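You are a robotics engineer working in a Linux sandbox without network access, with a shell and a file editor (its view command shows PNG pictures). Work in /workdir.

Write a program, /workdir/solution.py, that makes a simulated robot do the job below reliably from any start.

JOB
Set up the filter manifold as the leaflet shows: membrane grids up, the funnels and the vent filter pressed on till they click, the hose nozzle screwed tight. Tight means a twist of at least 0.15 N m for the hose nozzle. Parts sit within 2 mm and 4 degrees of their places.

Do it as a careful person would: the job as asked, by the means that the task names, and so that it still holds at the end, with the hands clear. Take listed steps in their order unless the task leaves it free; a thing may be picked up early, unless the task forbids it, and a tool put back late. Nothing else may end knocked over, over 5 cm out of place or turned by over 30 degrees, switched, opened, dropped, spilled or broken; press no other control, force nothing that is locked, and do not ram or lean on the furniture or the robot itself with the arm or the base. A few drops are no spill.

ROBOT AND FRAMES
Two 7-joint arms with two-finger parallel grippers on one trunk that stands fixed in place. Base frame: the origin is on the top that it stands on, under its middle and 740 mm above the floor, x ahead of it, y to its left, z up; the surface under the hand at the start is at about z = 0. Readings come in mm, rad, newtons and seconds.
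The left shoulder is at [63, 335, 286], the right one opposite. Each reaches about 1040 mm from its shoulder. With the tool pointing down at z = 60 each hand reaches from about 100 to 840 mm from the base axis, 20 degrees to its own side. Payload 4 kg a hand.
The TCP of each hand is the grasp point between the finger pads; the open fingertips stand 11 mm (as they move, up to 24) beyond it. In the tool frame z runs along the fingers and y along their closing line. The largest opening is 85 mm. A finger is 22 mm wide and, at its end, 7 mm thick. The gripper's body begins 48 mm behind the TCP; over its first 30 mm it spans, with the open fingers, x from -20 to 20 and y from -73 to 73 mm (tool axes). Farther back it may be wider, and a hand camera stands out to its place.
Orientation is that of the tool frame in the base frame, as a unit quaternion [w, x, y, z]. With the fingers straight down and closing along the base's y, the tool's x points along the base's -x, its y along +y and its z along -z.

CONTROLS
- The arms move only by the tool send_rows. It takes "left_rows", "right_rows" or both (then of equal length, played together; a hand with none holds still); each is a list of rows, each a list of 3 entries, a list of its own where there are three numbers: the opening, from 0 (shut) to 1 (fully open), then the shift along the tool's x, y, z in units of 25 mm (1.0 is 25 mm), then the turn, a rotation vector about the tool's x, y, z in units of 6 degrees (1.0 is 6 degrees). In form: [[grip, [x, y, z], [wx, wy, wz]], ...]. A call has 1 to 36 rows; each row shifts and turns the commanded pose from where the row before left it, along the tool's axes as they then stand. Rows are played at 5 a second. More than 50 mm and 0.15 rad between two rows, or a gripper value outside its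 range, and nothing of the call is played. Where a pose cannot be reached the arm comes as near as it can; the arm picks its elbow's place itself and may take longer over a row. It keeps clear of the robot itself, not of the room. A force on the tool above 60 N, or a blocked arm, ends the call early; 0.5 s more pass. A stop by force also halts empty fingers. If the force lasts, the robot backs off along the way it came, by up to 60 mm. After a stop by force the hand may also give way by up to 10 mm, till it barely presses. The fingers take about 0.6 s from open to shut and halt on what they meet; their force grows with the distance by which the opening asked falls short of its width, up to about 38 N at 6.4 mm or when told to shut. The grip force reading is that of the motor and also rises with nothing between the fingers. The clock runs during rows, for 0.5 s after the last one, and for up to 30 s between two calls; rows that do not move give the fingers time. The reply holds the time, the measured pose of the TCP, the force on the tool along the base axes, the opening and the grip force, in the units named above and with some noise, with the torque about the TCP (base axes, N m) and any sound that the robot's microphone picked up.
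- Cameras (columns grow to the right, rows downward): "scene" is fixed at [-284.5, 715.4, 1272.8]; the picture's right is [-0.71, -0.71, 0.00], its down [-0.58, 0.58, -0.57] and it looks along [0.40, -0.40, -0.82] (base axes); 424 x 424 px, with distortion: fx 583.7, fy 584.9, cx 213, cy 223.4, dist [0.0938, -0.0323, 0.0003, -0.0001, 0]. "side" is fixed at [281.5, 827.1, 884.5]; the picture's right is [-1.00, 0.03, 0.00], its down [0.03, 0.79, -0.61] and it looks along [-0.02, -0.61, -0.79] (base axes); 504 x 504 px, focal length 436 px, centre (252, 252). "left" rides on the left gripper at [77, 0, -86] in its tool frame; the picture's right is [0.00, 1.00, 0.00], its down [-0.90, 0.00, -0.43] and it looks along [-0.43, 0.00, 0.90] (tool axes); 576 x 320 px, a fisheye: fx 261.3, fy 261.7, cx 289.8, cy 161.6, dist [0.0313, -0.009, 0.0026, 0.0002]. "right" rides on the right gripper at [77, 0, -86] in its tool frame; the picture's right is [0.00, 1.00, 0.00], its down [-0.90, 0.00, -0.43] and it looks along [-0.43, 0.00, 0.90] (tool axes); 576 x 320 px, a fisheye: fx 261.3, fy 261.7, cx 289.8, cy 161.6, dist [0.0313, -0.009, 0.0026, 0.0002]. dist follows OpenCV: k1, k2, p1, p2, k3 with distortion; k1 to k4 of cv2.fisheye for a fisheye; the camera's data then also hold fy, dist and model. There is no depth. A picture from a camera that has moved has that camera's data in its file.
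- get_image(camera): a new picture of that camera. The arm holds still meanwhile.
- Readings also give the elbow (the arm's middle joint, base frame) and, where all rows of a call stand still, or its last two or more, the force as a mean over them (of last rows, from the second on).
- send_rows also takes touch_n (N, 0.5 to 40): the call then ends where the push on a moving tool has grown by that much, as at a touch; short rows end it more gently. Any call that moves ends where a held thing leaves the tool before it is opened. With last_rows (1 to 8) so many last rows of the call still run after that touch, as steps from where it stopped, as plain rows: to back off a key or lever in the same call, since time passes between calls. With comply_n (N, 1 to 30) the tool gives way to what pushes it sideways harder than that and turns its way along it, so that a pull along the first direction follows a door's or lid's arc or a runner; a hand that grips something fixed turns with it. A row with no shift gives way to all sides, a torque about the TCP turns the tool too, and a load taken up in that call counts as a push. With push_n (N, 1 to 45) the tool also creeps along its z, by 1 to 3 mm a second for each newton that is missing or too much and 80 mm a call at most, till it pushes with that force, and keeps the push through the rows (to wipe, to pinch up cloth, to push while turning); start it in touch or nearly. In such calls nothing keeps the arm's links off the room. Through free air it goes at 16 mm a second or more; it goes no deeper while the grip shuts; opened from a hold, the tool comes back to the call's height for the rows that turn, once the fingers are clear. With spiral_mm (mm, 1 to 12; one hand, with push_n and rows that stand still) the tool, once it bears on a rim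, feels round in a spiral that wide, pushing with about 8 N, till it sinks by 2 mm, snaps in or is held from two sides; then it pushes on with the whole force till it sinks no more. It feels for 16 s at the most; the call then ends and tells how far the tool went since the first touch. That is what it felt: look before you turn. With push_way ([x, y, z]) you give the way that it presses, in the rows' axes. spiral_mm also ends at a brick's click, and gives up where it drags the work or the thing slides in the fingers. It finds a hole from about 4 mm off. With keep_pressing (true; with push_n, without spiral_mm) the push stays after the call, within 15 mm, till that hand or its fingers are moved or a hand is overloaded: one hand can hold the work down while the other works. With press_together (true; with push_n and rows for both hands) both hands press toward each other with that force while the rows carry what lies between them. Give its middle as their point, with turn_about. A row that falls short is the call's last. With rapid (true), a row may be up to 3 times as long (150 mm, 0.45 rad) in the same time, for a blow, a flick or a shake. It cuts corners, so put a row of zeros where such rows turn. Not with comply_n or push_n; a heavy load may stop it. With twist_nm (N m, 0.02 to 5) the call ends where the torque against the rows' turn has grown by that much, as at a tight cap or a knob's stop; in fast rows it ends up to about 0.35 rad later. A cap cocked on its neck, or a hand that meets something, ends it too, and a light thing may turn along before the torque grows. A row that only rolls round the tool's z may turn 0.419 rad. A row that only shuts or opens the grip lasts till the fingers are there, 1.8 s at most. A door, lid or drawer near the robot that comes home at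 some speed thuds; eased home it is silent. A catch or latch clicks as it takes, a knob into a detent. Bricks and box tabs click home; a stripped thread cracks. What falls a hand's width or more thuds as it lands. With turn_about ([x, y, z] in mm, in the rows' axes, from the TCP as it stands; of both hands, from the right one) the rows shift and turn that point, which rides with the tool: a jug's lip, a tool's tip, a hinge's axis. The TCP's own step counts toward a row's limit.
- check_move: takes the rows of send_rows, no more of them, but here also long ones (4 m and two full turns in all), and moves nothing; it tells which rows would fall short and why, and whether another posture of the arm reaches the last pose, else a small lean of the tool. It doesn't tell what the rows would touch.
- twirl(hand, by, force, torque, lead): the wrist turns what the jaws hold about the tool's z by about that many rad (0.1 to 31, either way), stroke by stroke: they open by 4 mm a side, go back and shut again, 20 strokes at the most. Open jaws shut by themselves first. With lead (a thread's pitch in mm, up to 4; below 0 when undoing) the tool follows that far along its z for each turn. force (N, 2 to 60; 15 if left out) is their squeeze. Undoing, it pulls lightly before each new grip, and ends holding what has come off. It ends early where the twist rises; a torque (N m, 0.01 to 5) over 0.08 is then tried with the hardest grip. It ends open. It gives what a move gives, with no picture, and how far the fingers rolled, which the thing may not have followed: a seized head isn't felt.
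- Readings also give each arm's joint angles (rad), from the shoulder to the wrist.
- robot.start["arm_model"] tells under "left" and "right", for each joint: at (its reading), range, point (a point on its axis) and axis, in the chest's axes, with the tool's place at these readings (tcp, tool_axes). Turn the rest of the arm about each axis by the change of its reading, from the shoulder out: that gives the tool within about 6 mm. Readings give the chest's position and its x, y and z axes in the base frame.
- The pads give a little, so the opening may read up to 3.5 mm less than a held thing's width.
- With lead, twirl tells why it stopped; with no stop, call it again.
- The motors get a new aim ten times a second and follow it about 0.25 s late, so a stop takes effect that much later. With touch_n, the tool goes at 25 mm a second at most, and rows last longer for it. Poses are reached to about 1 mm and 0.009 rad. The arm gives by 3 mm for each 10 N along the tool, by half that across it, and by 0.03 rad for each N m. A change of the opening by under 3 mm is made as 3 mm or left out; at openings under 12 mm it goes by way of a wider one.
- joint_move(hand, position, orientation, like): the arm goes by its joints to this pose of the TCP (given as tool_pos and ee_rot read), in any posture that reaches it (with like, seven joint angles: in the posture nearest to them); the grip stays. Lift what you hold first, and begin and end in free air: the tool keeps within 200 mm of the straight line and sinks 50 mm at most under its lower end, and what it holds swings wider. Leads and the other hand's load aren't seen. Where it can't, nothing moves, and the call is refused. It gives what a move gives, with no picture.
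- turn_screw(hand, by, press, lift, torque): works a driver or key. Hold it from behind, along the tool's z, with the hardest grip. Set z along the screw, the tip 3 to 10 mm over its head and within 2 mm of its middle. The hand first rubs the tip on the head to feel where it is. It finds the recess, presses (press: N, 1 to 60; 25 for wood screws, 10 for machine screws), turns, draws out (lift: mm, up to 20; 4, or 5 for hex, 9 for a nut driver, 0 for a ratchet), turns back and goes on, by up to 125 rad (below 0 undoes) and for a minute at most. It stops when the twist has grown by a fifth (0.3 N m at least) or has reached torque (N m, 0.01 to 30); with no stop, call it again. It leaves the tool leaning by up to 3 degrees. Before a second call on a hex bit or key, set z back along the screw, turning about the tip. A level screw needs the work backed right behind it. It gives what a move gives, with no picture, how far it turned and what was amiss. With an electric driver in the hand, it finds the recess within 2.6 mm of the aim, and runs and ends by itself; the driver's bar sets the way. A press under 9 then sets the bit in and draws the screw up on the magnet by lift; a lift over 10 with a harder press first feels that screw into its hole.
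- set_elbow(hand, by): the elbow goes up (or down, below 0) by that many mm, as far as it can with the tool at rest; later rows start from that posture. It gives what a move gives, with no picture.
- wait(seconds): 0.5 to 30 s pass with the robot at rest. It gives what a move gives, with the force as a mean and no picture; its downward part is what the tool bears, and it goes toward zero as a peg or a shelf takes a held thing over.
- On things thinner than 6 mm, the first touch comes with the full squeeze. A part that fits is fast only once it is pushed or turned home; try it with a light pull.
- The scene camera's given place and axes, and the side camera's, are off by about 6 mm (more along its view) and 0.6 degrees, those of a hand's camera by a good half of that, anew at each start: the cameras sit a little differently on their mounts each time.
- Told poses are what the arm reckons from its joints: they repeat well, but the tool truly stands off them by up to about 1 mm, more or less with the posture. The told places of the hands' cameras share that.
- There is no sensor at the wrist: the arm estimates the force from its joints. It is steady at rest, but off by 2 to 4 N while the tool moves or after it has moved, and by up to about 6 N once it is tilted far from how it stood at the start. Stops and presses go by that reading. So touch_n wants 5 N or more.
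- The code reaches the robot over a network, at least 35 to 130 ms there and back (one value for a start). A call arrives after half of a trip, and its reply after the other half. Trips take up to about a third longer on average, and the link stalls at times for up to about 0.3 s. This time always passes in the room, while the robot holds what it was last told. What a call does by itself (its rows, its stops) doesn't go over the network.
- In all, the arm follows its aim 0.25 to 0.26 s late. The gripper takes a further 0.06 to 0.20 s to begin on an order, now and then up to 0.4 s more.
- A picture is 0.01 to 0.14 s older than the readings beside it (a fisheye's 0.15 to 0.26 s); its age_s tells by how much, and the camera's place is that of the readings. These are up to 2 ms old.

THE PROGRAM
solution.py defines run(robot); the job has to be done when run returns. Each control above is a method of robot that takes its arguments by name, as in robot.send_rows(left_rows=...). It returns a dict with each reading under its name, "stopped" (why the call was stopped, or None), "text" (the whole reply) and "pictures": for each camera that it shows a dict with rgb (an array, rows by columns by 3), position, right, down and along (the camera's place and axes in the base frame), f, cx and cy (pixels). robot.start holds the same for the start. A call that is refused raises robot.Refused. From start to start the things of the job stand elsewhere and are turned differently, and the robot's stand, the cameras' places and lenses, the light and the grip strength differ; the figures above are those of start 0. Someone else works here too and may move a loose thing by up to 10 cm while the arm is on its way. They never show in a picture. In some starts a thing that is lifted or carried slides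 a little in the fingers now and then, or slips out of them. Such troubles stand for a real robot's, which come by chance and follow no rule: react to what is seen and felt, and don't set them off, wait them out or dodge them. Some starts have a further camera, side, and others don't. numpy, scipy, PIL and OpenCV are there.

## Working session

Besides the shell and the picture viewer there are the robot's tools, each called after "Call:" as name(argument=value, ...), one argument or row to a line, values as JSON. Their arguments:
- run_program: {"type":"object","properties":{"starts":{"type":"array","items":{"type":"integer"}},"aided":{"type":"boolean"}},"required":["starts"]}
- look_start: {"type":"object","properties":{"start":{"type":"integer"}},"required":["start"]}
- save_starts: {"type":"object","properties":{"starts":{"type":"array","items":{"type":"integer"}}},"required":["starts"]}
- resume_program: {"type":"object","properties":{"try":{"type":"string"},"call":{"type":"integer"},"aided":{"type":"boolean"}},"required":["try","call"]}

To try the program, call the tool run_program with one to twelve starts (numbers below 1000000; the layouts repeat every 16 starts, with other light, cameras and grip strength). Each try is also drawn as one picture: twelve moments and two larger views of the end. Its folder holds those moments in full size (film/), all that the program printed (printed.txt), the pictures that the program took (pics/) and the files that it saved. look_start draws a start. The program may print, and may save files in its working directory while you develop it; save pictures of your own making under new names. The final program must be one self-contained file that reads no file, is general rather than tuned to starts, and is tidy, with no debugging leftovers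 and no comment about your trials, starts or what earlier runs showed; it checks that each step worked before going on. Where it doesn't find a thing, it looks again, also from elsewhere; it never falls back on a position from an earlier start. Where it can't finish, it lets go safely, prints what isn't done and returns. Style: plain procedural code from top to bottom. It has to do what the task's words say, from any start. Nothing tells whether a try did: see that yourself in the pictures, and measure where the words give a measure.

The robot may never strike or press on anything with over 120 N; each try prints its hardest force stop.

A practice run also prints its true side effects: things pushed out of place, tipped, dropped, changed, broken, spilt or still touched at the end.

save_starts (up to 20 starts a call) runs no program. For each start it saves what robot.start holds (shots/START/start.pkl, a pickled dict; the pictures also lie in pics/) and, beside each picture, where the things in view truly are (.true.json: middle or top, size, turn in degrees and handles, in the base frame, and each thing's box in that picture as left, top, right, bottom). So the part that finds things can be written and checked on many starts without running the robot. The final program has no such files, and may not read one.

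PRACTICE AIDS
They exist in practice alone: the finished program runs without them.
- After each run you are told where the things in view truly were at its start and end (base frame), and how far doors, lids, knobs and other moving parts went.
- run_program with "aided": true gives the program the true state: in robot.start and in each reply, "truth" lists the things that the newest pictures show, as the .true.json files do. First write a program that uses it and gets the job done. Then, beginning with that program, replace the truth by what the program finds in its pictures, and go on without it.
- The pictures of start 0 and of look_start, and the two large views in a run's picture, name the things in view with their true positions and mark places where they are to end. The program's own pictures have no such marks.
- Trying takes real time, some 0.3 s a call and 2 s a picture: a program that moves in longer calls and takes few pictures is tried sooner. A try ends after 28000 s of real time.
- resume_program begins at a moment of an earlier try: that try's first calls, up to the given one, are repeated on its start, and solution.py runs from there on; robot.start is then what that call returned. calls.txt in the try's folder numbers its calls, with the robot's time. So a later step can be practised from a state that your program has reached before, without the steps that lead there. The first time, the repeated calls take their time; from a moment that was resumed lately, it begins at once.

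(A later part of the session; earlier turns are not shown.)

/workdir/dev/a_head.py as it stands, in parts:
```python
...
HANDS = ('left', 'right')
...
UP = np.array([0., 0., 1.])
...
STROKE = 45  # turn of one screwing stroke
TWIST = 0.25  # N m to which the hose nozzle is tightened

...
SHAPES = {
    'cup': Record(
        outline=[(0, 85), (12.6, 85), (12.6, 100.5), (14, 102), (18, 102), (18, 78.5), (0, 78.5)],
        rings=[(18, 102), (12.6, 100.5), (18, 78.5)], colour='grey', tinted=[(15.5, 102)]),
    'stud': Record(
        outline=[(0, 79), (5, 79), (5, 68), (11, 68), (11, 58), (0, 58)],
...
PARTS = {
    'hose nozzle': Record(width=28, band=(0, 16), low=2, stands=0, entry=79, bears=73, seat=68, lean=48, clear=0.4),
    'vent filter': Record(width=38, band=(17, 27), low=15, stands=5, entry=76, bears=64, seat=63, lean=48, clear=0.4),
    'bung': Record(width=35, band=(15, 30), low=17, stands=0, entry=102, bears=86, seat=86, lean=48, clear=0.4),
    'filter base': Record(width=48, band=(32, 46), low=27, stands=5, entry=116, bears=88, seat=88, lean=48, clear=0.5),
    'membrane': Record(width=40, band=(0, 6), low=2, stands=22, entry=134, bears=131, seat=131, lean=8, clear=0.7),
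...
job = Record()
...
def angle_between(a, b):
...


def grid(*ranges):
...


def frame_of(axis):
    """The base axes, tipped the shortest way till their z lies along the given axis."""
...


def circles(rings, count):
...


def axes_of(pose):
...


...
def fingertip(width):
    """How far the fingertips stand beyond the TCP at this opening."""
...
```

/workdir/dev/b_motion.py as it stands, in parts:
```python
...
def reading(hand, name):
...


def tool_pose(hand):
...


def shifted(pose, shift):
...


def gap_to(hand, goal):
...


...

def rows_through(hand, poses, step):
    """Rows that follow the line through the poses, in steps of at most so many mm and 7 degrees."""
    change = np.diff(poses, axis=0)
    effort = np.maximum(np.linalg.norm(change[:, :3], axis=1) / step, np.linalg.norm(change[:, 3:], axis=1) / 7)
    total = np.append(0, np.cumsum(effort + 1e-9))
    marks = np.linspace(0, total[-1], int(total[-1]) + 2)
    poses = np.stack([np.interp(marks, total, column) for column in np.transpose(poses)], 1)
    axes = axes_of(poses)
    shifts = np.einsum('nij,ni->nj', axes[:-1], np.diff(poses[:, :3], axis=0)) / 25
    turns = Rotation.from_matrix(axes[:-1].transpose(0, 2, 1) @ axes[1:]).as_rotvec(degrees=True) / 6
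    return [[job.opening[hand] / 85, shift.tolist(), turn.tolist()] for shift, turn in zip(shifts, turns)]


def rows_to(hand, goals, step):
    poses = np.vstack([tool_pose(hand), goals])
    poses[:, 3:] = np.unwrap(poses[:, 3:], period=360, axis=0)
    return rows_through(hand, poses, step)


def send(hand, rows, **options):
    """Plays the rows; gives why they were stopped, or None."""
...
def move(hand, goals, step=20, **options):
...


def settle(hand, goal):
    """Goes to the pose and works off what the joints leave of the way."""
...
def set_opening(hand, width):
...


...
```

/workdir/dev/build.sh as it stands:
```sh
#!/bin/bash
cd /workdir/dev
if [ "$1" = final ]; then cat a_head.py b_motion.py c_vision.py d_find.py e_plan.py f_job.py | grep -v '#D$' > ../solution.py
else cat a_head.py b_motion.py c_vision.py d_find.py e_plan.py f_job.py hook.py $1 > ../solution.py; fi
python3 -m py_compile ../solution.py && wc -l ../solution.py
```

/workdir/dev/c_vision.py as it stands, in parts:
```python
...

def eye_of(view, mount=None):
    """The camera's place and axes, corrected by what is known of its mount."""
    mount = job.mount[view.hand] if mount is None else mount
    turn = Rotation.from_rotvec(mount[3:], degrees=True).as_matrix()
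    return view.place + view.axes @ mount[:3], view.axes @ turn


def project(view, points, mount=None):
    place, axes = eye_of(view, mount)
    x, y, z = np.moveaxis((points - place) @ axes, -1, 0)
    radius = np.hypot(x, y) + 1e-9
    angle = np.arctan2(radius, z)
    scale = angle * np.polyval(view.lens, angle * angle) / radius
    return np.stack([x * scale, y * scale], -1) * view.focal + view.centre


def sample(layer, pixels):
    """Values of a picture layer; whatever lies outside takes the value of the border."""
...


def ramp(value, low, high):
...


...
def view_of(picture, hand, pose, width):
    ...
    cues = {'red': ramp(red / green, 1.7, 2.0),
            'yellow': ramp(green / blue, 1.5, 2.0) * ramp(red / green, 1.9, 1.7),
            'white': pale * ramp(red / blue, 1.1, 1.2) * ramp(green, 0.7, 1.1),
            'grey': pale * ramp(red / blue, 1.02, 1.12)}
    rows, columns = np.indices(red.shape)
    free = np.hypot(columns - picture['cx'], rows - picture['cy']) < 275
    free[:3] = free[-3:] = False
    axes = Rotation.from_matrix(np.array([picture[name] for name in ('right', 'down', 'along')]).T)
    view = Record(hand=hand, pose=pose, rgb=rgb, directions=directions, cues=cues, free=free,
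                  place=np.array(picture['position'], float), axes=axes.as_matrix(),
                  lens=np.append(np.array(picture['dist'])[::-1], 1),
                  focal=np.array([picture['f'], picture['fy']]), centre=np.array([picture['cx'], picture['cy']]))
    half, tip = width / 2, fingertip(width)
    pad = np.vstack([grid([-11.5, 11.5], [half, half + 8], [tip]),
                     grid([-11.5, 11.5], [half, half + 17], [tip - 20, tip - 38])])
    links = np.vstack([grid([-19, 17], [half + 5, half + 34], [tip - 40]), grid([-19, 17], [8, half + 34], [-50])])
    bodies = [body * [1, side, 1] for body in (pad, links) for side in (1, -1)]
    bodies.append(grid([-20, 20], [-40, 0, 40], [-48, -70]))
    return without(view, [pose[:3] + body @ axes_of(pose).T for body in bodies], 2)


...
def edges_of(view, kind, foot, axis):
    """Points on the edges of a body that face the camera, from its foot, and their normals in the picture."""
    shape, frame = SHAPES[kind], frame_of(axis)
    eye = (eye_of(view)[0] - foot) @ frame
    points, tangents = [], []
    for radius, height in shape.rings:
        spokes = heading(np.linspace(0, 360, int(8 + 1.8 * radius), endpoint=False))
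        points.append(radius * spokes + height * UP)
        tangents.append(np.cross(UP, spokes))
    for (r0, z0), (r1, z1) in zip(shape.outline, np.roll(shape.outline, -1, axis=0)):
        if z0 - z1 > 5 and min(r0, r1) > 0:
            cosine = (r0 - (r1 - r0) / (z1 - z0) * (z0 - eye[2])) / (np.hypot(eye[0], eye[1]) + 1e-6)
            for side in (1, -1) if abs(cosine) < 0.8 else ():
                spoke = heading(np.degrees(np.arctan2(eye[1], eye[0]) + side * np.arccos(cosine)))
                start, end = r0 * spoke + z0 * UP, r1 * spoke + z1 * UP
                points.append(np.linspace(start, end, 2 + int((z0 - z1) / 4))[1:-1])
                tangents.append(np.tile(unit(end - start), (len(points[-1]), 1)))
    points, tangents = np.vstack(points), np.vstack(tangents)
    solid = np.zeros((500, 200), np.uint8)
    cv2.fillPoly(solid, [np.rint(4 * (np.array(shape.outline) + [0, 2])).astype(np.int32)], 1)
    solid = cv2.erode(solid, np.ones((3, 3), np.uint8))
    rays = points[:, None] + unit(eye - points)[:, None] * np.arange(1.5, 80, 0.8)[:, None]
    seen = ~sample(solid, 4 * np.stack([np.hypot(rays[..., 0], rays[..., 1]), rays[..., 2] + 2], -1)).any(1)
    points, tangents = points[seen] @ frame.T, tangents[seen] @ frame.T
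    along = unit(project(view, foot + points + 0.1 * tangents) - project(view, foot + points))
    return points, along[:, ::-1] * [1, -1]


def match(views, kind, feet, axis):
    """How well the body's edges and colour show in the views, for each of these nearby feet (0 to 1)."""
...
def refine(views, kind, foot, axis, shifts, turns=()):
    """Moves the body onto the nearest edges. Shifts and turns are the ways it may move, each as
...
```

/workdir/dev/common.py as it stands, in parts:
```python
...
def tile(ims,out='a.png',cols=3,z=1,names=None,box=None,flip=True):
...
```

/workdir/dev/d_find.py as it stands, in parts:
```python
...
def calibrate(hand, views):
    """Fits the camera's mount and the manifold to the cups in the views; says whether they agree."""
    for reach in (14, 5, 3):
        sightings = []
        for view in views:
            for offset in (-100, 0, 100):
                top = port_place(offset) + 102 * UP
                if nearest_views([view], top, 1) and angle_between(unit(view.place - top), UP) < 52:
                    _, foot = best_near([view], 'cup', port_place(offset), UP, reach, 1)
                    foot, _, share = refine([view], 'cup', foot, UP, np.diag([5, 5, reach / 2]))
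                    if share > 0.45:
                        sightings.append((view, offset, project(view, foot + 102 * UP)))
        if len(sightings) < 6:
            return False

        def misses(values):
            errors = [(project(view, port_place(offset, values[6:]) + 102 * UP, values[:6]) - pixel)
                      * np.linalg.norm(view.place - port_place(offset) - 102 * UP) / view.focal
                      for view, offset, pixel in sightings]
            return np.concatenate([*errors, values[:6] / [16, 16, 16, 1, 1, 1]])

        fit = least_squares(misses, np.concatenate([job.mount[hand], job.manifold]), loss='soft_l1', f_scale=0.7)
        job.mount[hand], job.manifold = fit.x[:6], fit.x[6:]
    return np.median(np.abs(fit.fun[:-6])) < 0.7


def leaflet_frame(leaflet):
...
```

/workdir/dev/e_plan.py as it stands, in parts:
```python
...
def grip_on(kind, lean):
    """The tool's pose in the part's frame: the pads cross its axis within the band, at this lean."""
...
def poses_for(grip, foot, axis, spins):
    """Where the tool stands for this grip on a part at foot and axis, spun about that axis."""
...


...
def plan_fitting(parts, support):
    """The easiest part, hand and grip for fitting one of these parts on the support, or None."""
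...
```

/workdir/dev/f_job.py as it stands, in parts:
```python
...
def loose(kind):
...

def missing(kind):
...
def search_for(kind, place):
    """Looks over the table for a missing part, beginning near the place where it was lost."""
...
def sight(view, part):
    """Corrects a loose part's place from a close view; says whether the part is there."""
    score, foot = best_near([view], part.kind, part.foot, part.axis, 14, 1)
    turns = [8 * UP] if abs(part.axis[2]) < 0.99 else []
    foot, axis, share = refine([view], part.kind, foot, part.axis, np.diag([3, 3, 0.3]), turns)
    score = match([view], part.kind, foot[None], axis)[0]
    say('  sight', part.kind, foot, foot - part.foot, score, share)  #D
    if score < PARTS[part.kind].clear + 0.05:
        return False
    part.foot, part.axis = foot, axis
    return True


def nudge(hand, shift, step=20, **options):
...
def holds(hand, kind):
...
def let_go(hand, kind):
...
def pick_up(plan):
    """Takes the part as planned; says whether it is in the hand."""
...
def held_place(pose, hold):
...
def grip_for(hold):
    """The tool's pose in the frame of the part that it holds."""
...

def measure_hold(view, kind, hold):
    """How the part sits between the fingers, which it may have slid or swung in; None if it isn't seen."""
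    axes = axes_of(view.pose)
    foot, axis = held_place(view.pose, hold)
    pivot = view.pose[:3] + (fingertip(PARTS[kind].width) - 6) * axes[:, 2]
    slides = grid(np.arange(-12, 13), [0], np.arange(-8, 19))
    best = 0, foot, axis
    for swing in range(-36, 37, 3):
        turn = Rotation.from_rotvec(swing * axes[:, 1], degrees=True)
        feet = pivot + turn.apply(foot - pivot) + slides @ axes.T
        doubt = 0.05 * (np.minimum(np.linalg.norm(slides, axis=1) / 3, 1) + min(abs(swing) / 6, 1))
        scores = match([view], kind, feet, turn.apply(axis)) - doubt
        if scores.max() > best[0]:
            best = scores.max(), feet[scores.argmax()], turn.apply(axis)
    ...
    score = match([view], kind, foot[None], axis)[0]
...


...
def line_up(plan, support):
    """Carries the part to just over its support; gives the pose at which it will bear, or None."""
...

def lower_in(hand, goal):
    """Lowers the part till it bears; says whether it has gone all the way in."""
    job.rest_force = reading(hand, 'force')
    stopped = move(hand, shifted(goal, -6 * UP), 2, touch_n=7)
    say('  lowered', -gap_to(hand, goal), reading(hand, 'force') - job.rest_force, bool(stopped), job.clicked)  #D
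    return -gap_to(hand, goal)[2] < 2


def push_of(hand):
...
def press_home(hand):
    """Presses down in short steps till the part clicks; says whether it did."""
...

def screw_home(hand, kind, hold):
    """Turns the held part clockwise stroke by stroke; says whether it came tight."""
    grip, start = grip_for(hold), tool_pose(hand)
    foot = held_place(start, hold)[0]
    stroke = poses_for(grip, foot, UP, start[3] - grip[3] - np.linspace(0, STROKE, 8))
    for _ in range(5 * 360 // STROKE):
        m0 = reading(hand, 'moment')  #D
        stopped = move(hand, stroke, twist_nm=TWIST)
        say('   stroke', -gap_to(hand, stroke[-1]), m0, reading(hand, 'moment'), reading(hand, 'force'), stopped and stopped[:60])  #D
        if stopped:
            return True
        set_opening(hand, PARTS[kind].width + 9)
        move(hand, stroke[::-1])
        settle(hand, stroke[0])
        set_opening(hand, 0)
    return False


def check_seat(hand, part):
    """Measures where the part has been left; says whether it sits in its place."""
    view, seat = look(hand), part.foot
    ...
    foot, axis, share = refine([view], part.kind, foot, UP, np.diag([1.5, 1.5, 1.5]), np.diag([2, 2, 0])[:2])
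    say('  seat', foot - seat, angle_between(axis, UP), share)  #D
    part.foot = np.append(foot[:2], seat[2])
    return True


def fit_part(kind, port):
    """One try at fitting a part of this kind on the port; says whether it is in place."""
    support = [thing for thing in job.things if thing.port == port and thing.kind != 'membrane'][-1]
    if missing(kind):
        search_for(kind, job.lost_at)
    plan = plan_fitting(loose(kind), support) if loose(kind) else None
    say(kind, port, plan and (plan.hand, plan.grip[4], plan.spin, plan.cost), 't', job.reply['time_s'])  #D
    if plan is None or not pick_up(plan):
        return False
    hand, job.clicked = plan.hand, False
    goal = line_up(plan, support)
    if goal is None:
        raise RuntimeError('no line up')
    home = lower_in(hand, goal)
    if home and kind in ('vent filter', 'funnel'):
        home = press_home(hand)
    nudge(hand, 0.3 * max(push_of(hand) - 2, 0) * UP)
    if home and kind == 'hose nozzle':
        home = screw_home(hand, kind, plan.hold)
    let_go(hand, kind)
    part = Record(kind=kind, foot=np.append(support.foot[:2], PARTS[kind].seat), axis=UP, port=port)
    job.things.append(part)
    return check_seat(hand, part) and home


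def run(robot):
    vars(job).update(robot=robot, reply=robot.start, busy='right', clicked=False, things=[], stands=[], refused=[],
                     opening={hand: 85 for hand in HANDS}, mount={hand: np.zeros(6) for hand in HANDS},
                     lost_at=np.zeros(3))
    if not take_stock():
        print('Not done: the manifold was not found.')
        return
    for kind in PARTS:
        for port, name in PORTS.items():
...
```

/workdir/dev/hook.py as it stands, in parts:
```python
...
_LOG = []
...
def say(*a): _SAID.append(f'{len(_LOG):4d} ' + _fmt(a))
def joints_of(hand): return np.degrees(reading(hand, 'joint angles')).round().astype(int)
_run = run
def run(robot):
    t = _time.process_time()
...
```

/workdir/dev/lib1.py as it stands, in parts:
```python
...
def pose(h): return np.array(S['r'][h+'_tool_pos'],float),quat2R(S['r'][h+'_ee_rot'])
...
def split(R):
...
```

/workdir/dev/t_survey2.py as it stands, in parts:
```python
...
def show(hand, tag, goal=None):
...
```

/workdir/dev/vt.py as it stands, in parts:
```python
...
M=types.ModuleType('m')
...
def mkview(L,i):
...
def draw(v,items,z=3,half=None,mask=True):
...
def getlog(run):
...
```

View /workdir/v/a.png

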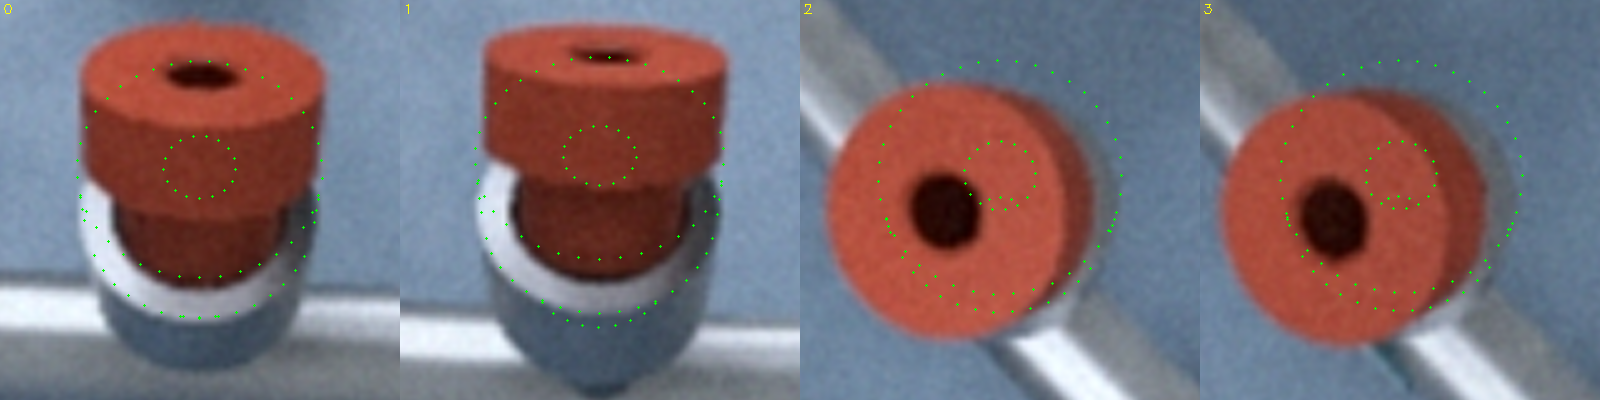

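```bash
cd /workdir/dev; python3 - <<'E'
def sub(f,a,b,n=1):
    s=open(f).read(); assert s.count(a)==n,(f,a,s.count(a)); open(f,'w').write(s.replace(a,b))
sub('c_vision.py','''def eye_of(view, mount=None):
    """The camera's place and axes, corrected by what is known of its mount."""
    mount = job.mount[view.hand] if mount is None else mount
''','''def eye_of(view, mount):
    """The camera's place and axes, corrected by the shift and turn of its mount."""
''')
sub('c_vision.py','''def project(view, points, mount=None):
    place, axes = eye_of(view, mount)
''','''def project(view, points, eye=None):
    place, axes = eye or view.eye
''')
sub('c_vision.py',"    half, tip = width / 2, fingertip(width)\n","    view.eye = eye_of(view, job.mount[hand])\n    half, tip = width / 2, fingertip(width)\n")
sub('c_vision.py',"eye = (eye_of(view)[0] - foot) @ frame","eye = (view.eye[0] - foot) @ frame")
sub('c_vision.py',"Record(hand=hand, pose=pose, rgb=rgb,","Record(hand=hand, pose=pose, width=width, rgb=rgb,")
sub('d_find.py',"102 * UP, values[:6]) - pixel)","102 * UP, eye_of(view, values[:6])) - pixel)")
sub('d_find.py',"        job.mount[hand], job.manifold = fit.x[:6], fit.x[6:]\n","        job.mount[hand], job.manifold = fit.x[:6], fit.x[6:]\n        for view in views:\n            view.eye = eye_of(view, job.mount[hand])\n")
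E
cat > t11.py <<'E'
from vt import *
L=getlog('011_start32')
job.mount={'left':np.array([0.81,-0.19,-0.18,0.03,-0.05,0.08]),'right':np.array([1.3,2.0,-7.5,-0.30,0.26,-0.09])}
def squeezed(v,foot,s):
    A=axes_of(v.pose); S=A@np.diag(s)@A.T
    return Record(**{**vars(v),'eye':(foot+(v.eye[0]-foot)@np.linalg.inv(S),S@v.eye[1])})
ims=[]
for i,k,lean in ((144,'bung',-4),(166,'bung',-16),(193,'bung',-32),(120,'vent filter',-24)):
    v=mkview(L,i); g=grip_on(k,lean); A=axes_of(g); foot,axis=held_place(v.pose,(-g[:3]@A,UP@A))
    R=[]
    for sy in np.arange(.7,1.02,.025):
      for sx in (.95,1,1.05,1.1,1.15):
        w=squeezed(v,foot+20*axis,[sx,sy,1]); B=axes_of(v.pose)
        f,a,sh=refine([w],k,foot,axis,(B*[1,.5,.7]).T,(B*[.5,1.5,0]).T[:2]); R.append((match([w],k,f[None],a)[0],sx,sy,(f-foot)@B,np.degrees((a-axis)@B),sh,w,f,a))
    R.sort(key=lambda r:-r[0]); print(k,v.width,v.width/PARTS[k].width)
    for r in R[:3]: _=M.say(*r[:6])
    ims.append(draw(R[0][6],[(k,R[0][7],R[0][8])],z=5,half=200))
tile(ims,cols=4)
E
python3 t11.py
```

```text
bung 26.0 0.7428571428571429
0.76 1 0.78 [-0.93 -0.6  -0.29] [ 1.06 -0.08 -0.06] 0.83
0.76 1 0.8 [-1.04 -0.62 -0.17] [ 1.03 -0.1  -0.06] 0.85
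0.76 1 0.75 [-0.87 -0.54 -0.33] [ 1.12 -0.09 -0.07] 0.83
bung 27.7 0.7914285714285714
0.8 0.95 0.82 [-0.63 -0.8   0.1 ] [ 1.39 -0.11 -0.38] 0.8
0.79 0.95 0.85 [-0.6  -0.61  0.06] [ 1.33 -0.11 -0.36] 0.76
0.79 0.95 0.8 [-0.59 -0.85  0.01] [ 1.48 -0.12 -0.4 ] 0.85
bung 28.0 0.8
0.76 0.95 0.78 [-0.31  0.08 -0.2 ] [ 0.86  0.06 -0.53] 0.9
0.75 0.95 0.8 [-0.45  0.   -0.05] [ 0.83  0.08 -0.51] 0.9
0.75 0.95 0.75 [-0.21  0.08 -0.3 ] [ 0.85  0.05 -0.52] 0.84
vent filter 35.3 0.9289473684210525
0.44 1 0.98 [-0.7   0.26 -0.29] [-0.34  0.11  0.15] 0.69
0.42 0.95 1.0 [ 0.07  0.4  -0.23] [-0.65  0.11  0.29] 0.69
0.41 1 0.95 [-0.73  0.15 -0.28] [-0.37  0.05  0.17] 0.73
```

View /workdir/v/a.png

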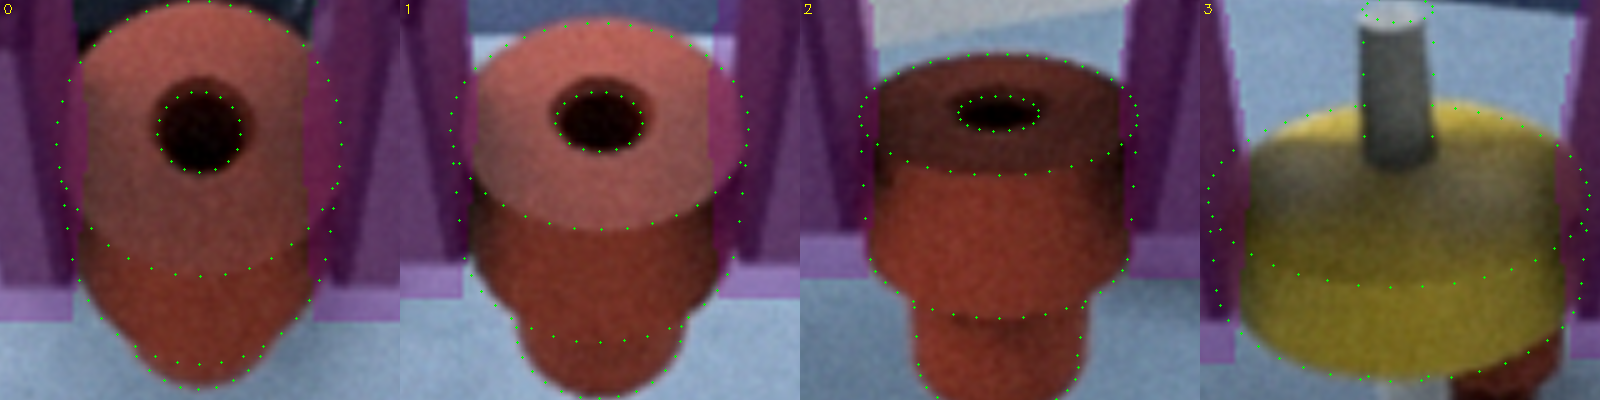

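```bash
cd /workdir/dev; sed -n 72,84p ../runs/011_start32/calls.txt | cut -c1-200; cat > x_screw.py <<'E'
def _run(robot):
    vars(job).update(robot=robot, reply=robot.start, busy='right', clicked=False, opening={'left':85,'right':0}, mount={hand: np.zeros(6) for hand in HANDS})
    hand='right'; start=tool_pose(hand)
    stroke=start-np.linspace(0,STROKE,8)[:,None]*[0,0,0,1,0,0]
    def M():
        return reading(hand,'moment')[2]
    for i in range(30):
        m0=M(); st=move(hand,stroke); m1=M(); g=gap_to(hand,stroke[-1])[3]; f=reading(hand,'force'); gf=reading(hand,'gripper_force')
        set_opening(hand,37); m2=M()
        tr=[(t['foot_top_z'][0],t['yaw']) for t in robot.get_image(camera=hand)['truth'] if 'nozzle' in t['name']] if i%3==0 or i>19 else ''
        say(i,m0,m1,m2,'d',m1-m2,'gap',g,f,gf,st,tr,[l for l in job.reply['text'].split('\n') if 'heard' in l])
        move(hand,stroke[::-1]); settle(hand,stroke[0]); set_opening(hand,0)
    for t in (.3,.6,1,2):
        job.reply=robot.twirl(hand=hand,by=1.5,force=60,torque=t,lead=2); say(t,job.reply['stopped'],[l for l in job.reply['text'].split('\n') if not l.startswith(('left','right','chest'))])
    nudge(hand,60*UP)
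E
./build.sh x_screw.py
```

```text
72 151.9 s send_rows
73 152.9 s send_rows
74 153.8 s send_rows
75 154.8 s send_rows
76 155.7 s send_rows
77 157.6 s send_rows
78 158.6 s send_rows
79 161.6 s send_rows
80 163.1 s send_rows
81 165.3 s send_rows
82 166.2 s send_rows
83 167.4 s send_rows
84 169.5 s send_rows
1121 ../solution.py
```

Call:
resume_program(
  try="011_start32",
  call=78,
  aided=true,
)

```text
start 32: the program ran to its end; ended at 524 s after 239 calls; force stops 0; side effects: mf nozzle is still touched; picture: runs/012_start32/film.png
truly, at the start (base frame, mm): steel manifold middle [212.0, 106.0, 51.0], turned -93.0 degrees; rubber bung middle [181.0, 366.0, 15.0], turned -91.0 degrees; rubber bung middle [202.0, 434.0, 15.0], turned -68.0 degrees; rubber bung middle [270.0, 481.0, 15.0], turned -84.0 degrees; filter base middle [402.0, 492.0, 28.0], turned -53.0 degrees; filter base middle [441.0, 440.0, 28.0], turned -53.0 degrees; filter base middle [480.0, 388.0, 28.0], turned -53.0 degrees; membrane disc middle [353.0, -172.0, 25.0], turned -91.0 degrees; membrane disc middle [352.0, -237.0, 25.0], turned -91.0 degrees; membrane disc middle [350.0, -302.0, 25.0], turned -91.0 degrees; filter funnel middle [160.0, -166.0, 34.0], turned -100.0 degrees; filter funnel middle [152.0, -256.0, 34.0], turned -108.0 degrees; filter funnel middle [252.0, -345.0, 34.0], turned -59.0 degrees; vent filter middle [254.0, 607.0, 28.0], turned -58.0 degrees; hose nozzle middle [352.0, -100.0, 21.0], turned -120.0 degrees; leaflet middle [529.0, 64.0, 133.0], turned -81.0 degrees
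truly, at the end (base frame, mm): steel manifold middle [212.0, 99.0, 74.0], turned -92.0 degrees; rubber bung middle [181.0, 366.0, 15.0], turned -91.0 degrees; rubber bung middle [202.0, 434.0, 15.0], turned -68.0 degrees; rubber bung middle [270.0, 481.0, 15.0], turned -84.0 degrees; filter base middle [402.0, 492.0, 28.0], turned -53.0 degrees; filter base middle [441.0, 440.0, 28.0], turned -53.0 degrees; filter base middle [480.0, 388.0, 28.0], turned -53.0 degrees; membrane disc middle [353.0, -172.0, 25.0], turned -91.0 degrees; membrane disc middle [352.0, -237.0, 25.0], turned -91.0 degrees; membrane disc middle [350.0, -302.0, 25.0], turned -91.0 degrees; filter funnel middle [160.0, -166.0, 34.0], turned -100.0 degrees; filter funnel middle [152.0, -256.0, 34.0], turned -108.0 degrees; filter funnel middle [252.0, -345.0, 34.0], turned -59.0 degrees; vent filter middle [254.0, 607.0, 28.0], turned -58.0 degrees; hose nozzle middle [206.0, -60.0, 130.0], turned -67.0 degrees; membrane rest middle [352.0, -237.0, 11.0], turned -91.0 degrees
calls 240 pics 17 cpu 1
```

```bash
cd /workdir/runs; cut -c1-260 012*/said.txt
```

```text
   4 0 0.00 0.15 0.07 d 0.08 gap 0.05 [1.9 -3.5 -0.40] 33.9 None [73.0 -112.0] []
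  14 1 -0.01 0.05 0.00 d 0.05 gap -0.15 [3.4 -2.4 1.0] 33.6 None  []
  22 2 -0.02 0.09 0.12 d -0.03 gap -0.05 [2.4 0.80 2.5] 33.8 None  []
  30 3 -0.03 -0.08 -0.05 d -0.03 gap 0.21 [4.8 -1.5 2.2] 34.1 None [73.0 115.0] []
  40 4 -0.01 0.11 0.11 d 0.00 gap 0.21 [3.8 -0.80 0.20] 33.4 None  []
  48 5 0.04 0.01 -0.09 d 0.10 gap 0.21 [2.8 -3.8 2.8] 33.6 None  []
  54 6 0.04 -0.05 -0.02 d -0.03 gap -0.15 [2.1 -1.6 2.4] 34.2 None [72.0 -19.0] []
  59 7 -0.04 -0.10 -0.08 d -0.02 gap -0.05 [1.3 -1.7 2.1] 33.7 None  []
  65 8 0.15 0.02 -0.02 d 0.04 gap -0.15 [0.40 -1.8 2.6] 33.7 None  []
  76 9 0.00 0.00 -0.04 d 0.04 gap 0.05 [1.8 -0.70 4.5] 33.9 None [71.0 -152.0] []
  81 10 -0.05 -0.04 -0.04 d 0.00 gap -0.30 [1.4 -2.2 1.9] 34.4 None  []
  90 11 -0.14 -0.04 -0.04 d 0.00 gap 0.05 [-0.30 -0.70 1.3] 34.1 None  []
  98 12 -0.01 0.07 0.10 d -0.03 gap 0.05 [-0.20 -1.2 1.3] 33.9 None [71.0 74.0] []
 103 13 -0.01 0.04 0.10 d -0.06 gap -0.15 [0.70 -3.7 1.5] 33.4 None  []
 109 14 0.01 0.01 0.03 d -0.02 gap -0.30 [0.30 0.60 2.7] 34.0 None  []
 120 15 -0.08 0.14 0.17 d -0.03 gap -0.15 [1.2 -2.2 0.30] 33.7 None [70.0 -60.0] []
 128 16 -0.06 0.19 0.22 d -0.03 gap 0.05 [1.1 0.40 1.2] 33.6 None  []
 134 17 -0.08 -0.02 0.08 d -0.10 gap 0.11 [4.0 1.1 2.2] 34.2 None  []
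 145 18 0.05 0.03 0.07 d -0.04 gap -0.20 [3.5 -3.6 2.5] 34.3 None [69.0 166.0] []
 150 19 -0.04 -0.02 0.00 d -0.02 gap -0.20 [2.7 -2.3 1.9] 33.5 None  []
 156 20 0.05 0.14 0.16 d -0.02 gap -0.05 [1.4 -1.2 1.1] 33.6 None [69.0 76.0] []
 164 21 -0.04 -0.03 0.08 d -0.11 gap -0.05 [2.6 3.0 0.90] 33.7 None [69.0 31.0] []
 175 22 -0.08 -0.12 -0.11 d -0.01 gap -0.30 [-0.50 -0.90 2.2] 33.9 None [68.0 -14.0] []
 186 23 0.08 0.18 -0.02 d 0.20 gap -0.46 [3.3 -3.4 3.6] 33.3 None [68.0 -58.0] []
 192 24 -0.07 0.05 0.00 d 0.05 gap -0.20 [0.20 -1.3 2.3] 34.2 None [68.0 -67.0] []
 198 25 0.01 0.09 0.09 d 0.00 gap 0.05 [3.1 -1.5 1.5] 33.6 None [68.0 -67.0] []
 209 26 -0.13 0.26 0.11 d 0.15 gap -0.30 [3.3 -1.3 1.3] 34.0 None [68.0 -67.0] []
 217 27 0.11 0.13 0.05 d 0.08 gap -0.30 [2.8 -1.5 1.8] 34.3 None [68.0 -67.0] []
 225 28 0.05 0.15 -0.02 d 0.17 gap -0.20 [2.8 -2.3 1.4] 34.0 None [68.0 -67.0] []
 232 29 0.07 0.03 -0.03 d 0.06 gap 0.11 [3.8 0.50 1.6] 34.1 None [68.0 -67.0] []
 236 0.30 the twist at the wrist rose to the torque asked for [time_s: 471.9 fingers rolled: 0.035 strokes: 2 stopped: the twist at the wrist rose to the torque asked for]
 237 0.60 None [time_s: 480.9 fingers rolled: 1.501 strokes: 2]
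 238 1 None [time_s: 496.3 fingers rolled: 1.501 strokes: 2]
 239 2 None [time_s: 522.5 fingers rolled: 1.501 strokes: 2]
```

```bash
cd /workdir/dev; cat > ed.py <<'E'
def sub(f,a,b,n=1):
    s=open(f).read(); assert s.count(a)==n,(f,a,s.count(a)); open(f,'w').write(s.replace(a,b))
def func(f,name,text):
    """replace (or with text='' delete) a top-level function"""
    import re
    s=open(f).read(); m=re.search(r'^def '+name+r'\(.*?(?=^(def |# ---)|\Z)',s,re.S|re.M); assert m,name
    t=text.strip('\n')+'\n'+('\n\n' if m.end()<len(s) else '') if text else ''
    open(f,'w').write(s[:m.start()]+t+s[m.end():])
E
python3 - <<'E'
from ed import *
sub('a_head.py',"TWIST = 0.25","TWIST = 0.2")
func('c_vision.py','match','''
def edge_match(views, kind, feet, axis):
    """How well the body's edges show in the views, for each of these nearby feet (0 to 1)."""
    total = count = least = 0
    for view in views:
        points, normals = edges_of(view, kind, feet.mean(0), axis)
        pixels = project(view, feet[:, None] + points)
        free = sample(view.free, pixels)
        wanted = np.stack([normals[:, 0] ** 2 - normals[:, 1] ** 2, 2 * normals[:, 0] * normals[:, 1]], -1)
        total = total + ((sample(view.directions, pixels) * wanted).sum(2) * free).sum(1)
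        count = count + free.sum(1)
        least += 0.5 * len(points)
    return total / np.maximum(count, least)


def match(views, kind, feet, axis):
    """The edge match, lowered where the body's colour doesn't show."""
    shape = SHAPES[kind]
    tinted = circles(shape.tinted, 12) @ frame_of(axis).T
    total = count = 0
    for view in views:
        pixels = project(view, feet[:, None] + tinted)
        free = sample(view.free, pixels)
        total, count = total + (sample(view.cues[shape.colour], pixels) * free).sum(1), count + free.sum(1)
    enough = 0.5 if shape.colour == 'grey' else 0.8
    return edge_match(views, kind, feet, axis) * ramp(total / np.maximum(count, 1), 0, enough)
''')
func('f_job.py','measure_hold','''
def squeezed(view, ratio):
    """The view in which a round body looks as it does when the fingers squash it to this ratio."""
    tool, axes = view.pose[:3], axes_of(view.pose)
    squash = axes * [1, ratio, 1] @ axes.T
    return Record(**{**vars(view), 'eye': (tool + np.linalg.solve(squash, view.eye[0] - tool), squash @ view.eye[1])})


def measure_hold(view, kind, hold):
    """How the part sits between the fingers, which it may have slid or swung in; None if it isn't seen."""
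    axes = axes_of(view.pose)
    foot, axis = held_place(view.pose, hold)
    if kind == 'bung':
        view = squeezed(view, (view.width + 0.7) / PARTS[kind].width)
    pivot = view.pose[:3] + (fingertip(view.width) - 6) * axes[:, 2]
    slides = grid(np.arange(-12, 13), [0], np.arange(-8, 19))
    best = -1, foot, axis
    for swing in range(-36, 37, 3):
        turn = Rotation.from_rotvec(swing * axes[:, 1], degrees=True)
        feet = pivot + turn.apply(foot - pivot) + slides @ axes.T
        doubt = 0.07 * (ramp(np.linalg.norm(slides, axis=1), 0, 3) + ramp(abs(swing), 0, 6))
        scores = edge_match([view], kind, feet, turn.apply(axis)) - doubt
        if scores.max() > best[0]:
            best = scores.max(), feet[scores.argmax()], turn.apply(axis)
    foot, axis, share = refine([view], kind, *best[1:], (axes * [1, 0.3, 0.3]).T, (axes * [0.5, 1, 0]).T[:2])
    found = (foot - view.pose[:3]) @ axes, axis @ axes
    say('  hold', found[0] - hold[0], np.degrees(found[1] - hold[1]), best[0], share, view.width, held_error(kind, foot, axis))  #D
    return found if best[0] > 0.25 else None
''')
func('f_job.py','lower_in','''
def lower_in(hand, goal):
    """Lowers the part till it bears; says whether it has gone all the way in."""
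    job.rest_force = reading(hand, 'force')
    stopped = move(hand, shifted(goal, -6 * UP), 2, touch_n=7)
    say('  lowered', -gap_to(hand, goal), reading(hand, 'force') - job.rest_force, bool(stopped), job.clicked)  #D
    return -gap_to(hand, goal)[2] < 2
''')
func('f_job.py','screw_home','''
def screw_home(hand, kind, hold):
    """Turns the held part clockwise, stroke by stroke, till three strokes in a row meet the twist."""
    grip, start = grip_for(hold), tool_pose(hand)
    stroke = poses_for(grip, held_place(start, hold)[0], UP, start[3] - grip[3] - np.arange(0, STROKE + 1, 5))
    tight = 0
    log = ''  #D
    for _ in range(6 * 360 // STROKE):
        tight = tight + 1 if send(hand, rows_to(hand, stroke[2], 10, 1.5), twist_nm=TWIST) else 0
        log += str(tight)  #D
        if tight == 3:
            break
        move(hand, stroke[3:])
        set_opening(hand, PARTS[kind].width + 9)
        move(hand, stroke[::-1])
        move(hand, stroke[0])
        set_opening(hand, 0)
    say('  screwed', log)  #D
    return tight == 3
''')
sub('b_motion.py','''def rows_through(hand, poses, step):
    """Rows that follow the line through the poses, in steps of at most so many mm and 7 degrees."""''','''def rows_through(hand, poses, step, turn=7):
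    """Rows that follow the line through the poses, in steps of at most so many mm and degrees."""''')
sub('b_motion.py',"np.linalg.norm(change[:, 3:], axis=1) / 7)","np.linalg.norm(change[:, 3:], axis=1) / turn)")
sub('b_motion.py',"def rows_to(hand, goals, step):","def rows_to(hand, goals, step, turn=7):")
sub('b_motion.py',"    return rows_through(hand, poses, step)\n","    return rows_through(hand, poses, step, turn)\n")
func('f_job.py','fit_part','''
def fit_part(kind, port):
    """One try at fitting a part of this kind on the port; says whether it is in place."""
    support = [thing for thing in job.things if thing.port == port and thing.kind != 'membrane'][-1]
    if missing(kind):
        search_for(kind, job.lost_at)
    plan = plan_fitting(loose(kind), support) if loose(kind) else None
    say(kind, port, plan and (plan.hand, plan.grip[4], plan.spin, plan.cost), 't', job.reply['time_s'])  #D
    if plan is None or not pick_up(plan):
        return False
    hand, job.clicked = plan.hand, False
    for _ in range(4):
        goal = line_up(plan, support)
        if not holds(hand, kind):
            job.lost_at = tool_pose(hand)[:3]
            say('  LOST', job.lost_at, job.reply['stopped'])  #D
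            return False
        if goal is None:
            raise RuntimeError('no line up')
        if lower_in(hand, goal):
            break
        nudge(hand, 30 * UP, 5)
    else:
        raise RuntimeError('not in')
    home = press_home(hand) if kind in ('vent filter', 'funnel') else True
    nudge(hand, 0.3 * max(push_of(hand) - 2, 0) * UP)
    if kind == 'hose nozzle':
        home = screw_home(hand, kind, plan.hold)
    let_go(hand, kind)
    part = Record(kind=kind, foot=np.append(support.foot[:2], PARTS[kind].seat), axis=UP, port=port)
    job.things.append(part)
    return check_seat(hand, part) and home
''')
sub('f_job.py',"say('  seat', foot - seat, angle_between(axis, UP), share)","say('  seat', foot - seat, angle_between(axis, UP), share, held_error(part.kind, foot, axis))")
sub('f_job.py',"say('  sight', part.kind, foot, foot - part.foot, score, share)","say('  sight', part.kind, foot, foot - part.foot, score, share, held_error(part.kind, foot, axis))")
sub('hook.py',"_run = run\n",'''def held_error(kind, foot, axis):
    T = next((l[2].get('truth') for l in _LOG[::-1] if l[0] == 'get_image'), None)
    T = [t for t in T or [] if kind in t['name']]
    if not T: return ''
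    c = foot + axis * max(z for r, z in SHAPES[kind].outline) / 2
    t = min(T, key=lambda t: np.linalg.norm(c - t['centre']))
    return ('err', np.round(c - t['centre'], 1), 'tilt', round(angle_between(axis, UP)), t['tilt'])
_run = run
''')
E
./build.sh
```

```text
1137 ../solution.py
```

Call:
run_program(
  starts=[32,41],
  aided=true,
)

```text
start 32: the program crashed; ended at 871 s after 527 calls; force stops 0; side effects: mf disc2 is still touched; picture: runs/013_start32/film.png
truly, at the start (base frame, mm): steel manifold middle [212.0, 106.0, 51.0], turned -93.0 degrees; rubber bung middle [181.0, 366.0, 15.0], turned -91.0 degrees; rubber bung middle [202.0, 434.0, 15.0], turned -68.0 degrees; rubber bung middle [270.0, 481.0, 15.0], turned -84.0 degrees; filter base middle [402.0, 492.0, 28.0], turned -53.0 degrees; filter base middle [441.0, 440.0, 28.0], turned -53.0 degrees; filter base middle [480.0, 388.0, 28.0], turned -53.0 degrees; membrane disc middle [353.0, -172.0, 25.0], turned -91.0 degrees; membrane disc middle [352.0, -237.0, 25.0], turned -91.0 degrees; membrane disc middle [350.0, -302.0, 25.0], turned -91.0 degrees; filter funnel middle [160.0, -166.0, 34.0], turned -100.0 degrees; filter funnel middle [152.0, -256.0, 34.0], turned -108.0 degrees; filter funnel middle [252.0, -345.0, 34.0], turned -59.0 degrees; vent filter middle [254.0, 607.0, 28.0], turned -58.0 degrees; hose nozzle middle [352.0, -100.0, 21.0], turned -120.0 degrees; leaflet middle [529.0, 64.0, 133.0], turned -81.0 degrees
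truly, at the end (base frame, mm): steel manifold middle [213.0, 106.0, 51.0], turned -93.0 degrees; rubber bung middle [217.0, 206.0, 101.0], turned -74.0 degrees; rubber bung middle [213.0, 107.0, 101.0], turned -108.0 degrees; rubber bung middle [208.0, 7.0, 101.0], turned -106.0 degrees; filter base middle [217.0, 206.0, 111.0], turned -99.0 degrees; filter base middle [208.0, 7.0, 111.0], turned -126.0 degrees; filter base middle [213.0, 107.0, 111.0], turned -38.0 degrees; membrane disc middle [208.0, 7.0, 134.0], turned -150.0 degrees; membrane disc middle [213.0, 107.0, 134.0], turned -150.0 degrees; membrane disc middle [217.0, 205.0, 166.0], turned 58.0 degrees; filter funnel middle [160.0, -166.0, 34.0], turned -100.0 degrees; filter funnel middle [152.0, -256.0, 34.0], turned -108.0 degrees; filter funnel middle [252.0, -345.0, 34.0], turned -59.0 degrees; vent filter middle [220.0, 271.0, 86.0], turned 94.0 degrees; hose nozzle middle [205.0, -59.0, 89.0], turned -75.0 degrees; vent block middle [254.0, 607.0, 9.0], turned -58.0 degrees
calls 528 pics 54 cpu 24
Traceback (most recent call last):
  File "solution.py", line 1133, in run
    _run(_wrap(robot))
    ~~~~^^^^^^^^^^^^^^
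  File "solution.py", line 1092, in run
    if fit_part(kind, port) or sum(t.port == port and t.kind == kind for t in job.things):
       ~~~~~~~~^^^^^^^^^^^^
  File "solution.py", line 1070, in fit_part
    raise RuntimeError('not in')
RuntimeError: not in

start 41: the program ran to its end; ended at 1020 s after 587 calls; force stops 0; side effects: none; picture: runs/013_start41/film.png
truly, at the start (base frame, mm): steel manifold middle [191.0, -135.0, 51.0], turned -96.0 degrees; rubber bung middle [83.0, 41.0, 15.0], turned -101.0 degrees; rubber bung middle [74.0, 180.0, 15.0], turned -126.0 degrees; rubber bung middle [174.0, 163.0, 15.0], turned -74.0 degrees; filter base middle [315.0, 282.0, 28.0], turned -101.0 degrees; filter base middle [302.0, 218.0, 28.0], turned -101.0 degrees; filter base middle [290.0, 154.0, 28.0], turned -101.0 degrees; membrane disc middle [288.0, -445.0, 25.0], turned -99.0 degrees; membrane disc middle [277.0, -509.0, 25.0], turned -99.0 degrees; membrane disc middle [266.0, -573.0, 25.0], turned -99.0 degrees; filter funnel middle [74.0, -424.0, 34.0], turned -85.0 degrees; filter funnel middle [160.0, -476.0, 34.0], turned -96.0 degrees; filter funnel middle [129.0, -624.0, 34.0], turned -107.0 degrees; vent filter middle [202.0, 325.0, 28.0], turned -67.0 degrees; hose nozzle middle [306.0, -310.0, 21.0], turned -75.0 degrees; membrane rest middle [277.0, -509.0, 11.0], turned -99.0 degrees
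truly, at the end (base frame, mm): steel manifold middle [192.0, -135.0, 51.0], turned -96.0 degrees; rubber bung middle [191.0, -135.0, 101.0], turned 129.0 degrees; rubber bung middle [182.0, -234.0, 101.0], turned -18.0 degrees; filter base middle [201.0, -35.0, 111.0], turned 139.0 degrees; filter base middle [191.0, -136.0, 111.0], turned -160.0 degrees; filter base middle [182.0, -234.0, 111.0], turned 5.0 degrees; membrane disc middle [201.0, -36.0, 134.0], turned -69.0 degrees; membrane disc middle [182.0, -234.0, 134.0], turned 50.0 degrees; membrane disc middle [190.0, -136.0, 134.0], turned -113.0 degrees; filter funnel middle [201.0, -35.0, 161.0], turned 124.0 degrees; filter funnel middle [191.0, -136.0, 161.0], turned -7.0 degrees; filter funnel middle [182.0, -234.0, 161.0], turned -62.0 degrees; vent filter middle [208.0, 29.0, 86.0], turned -81.0 degrees; hose nozzle middle [175.0, -299.0, 89.0], turned -165.0 degrees; membrane rest middle [277.0, -509.0, 11.0], turned -99.0 degrees; vent block middle [202.0, 325.0, 9.0], turned -67.0 degrees
calls 588 pics 59 cpu 28
```

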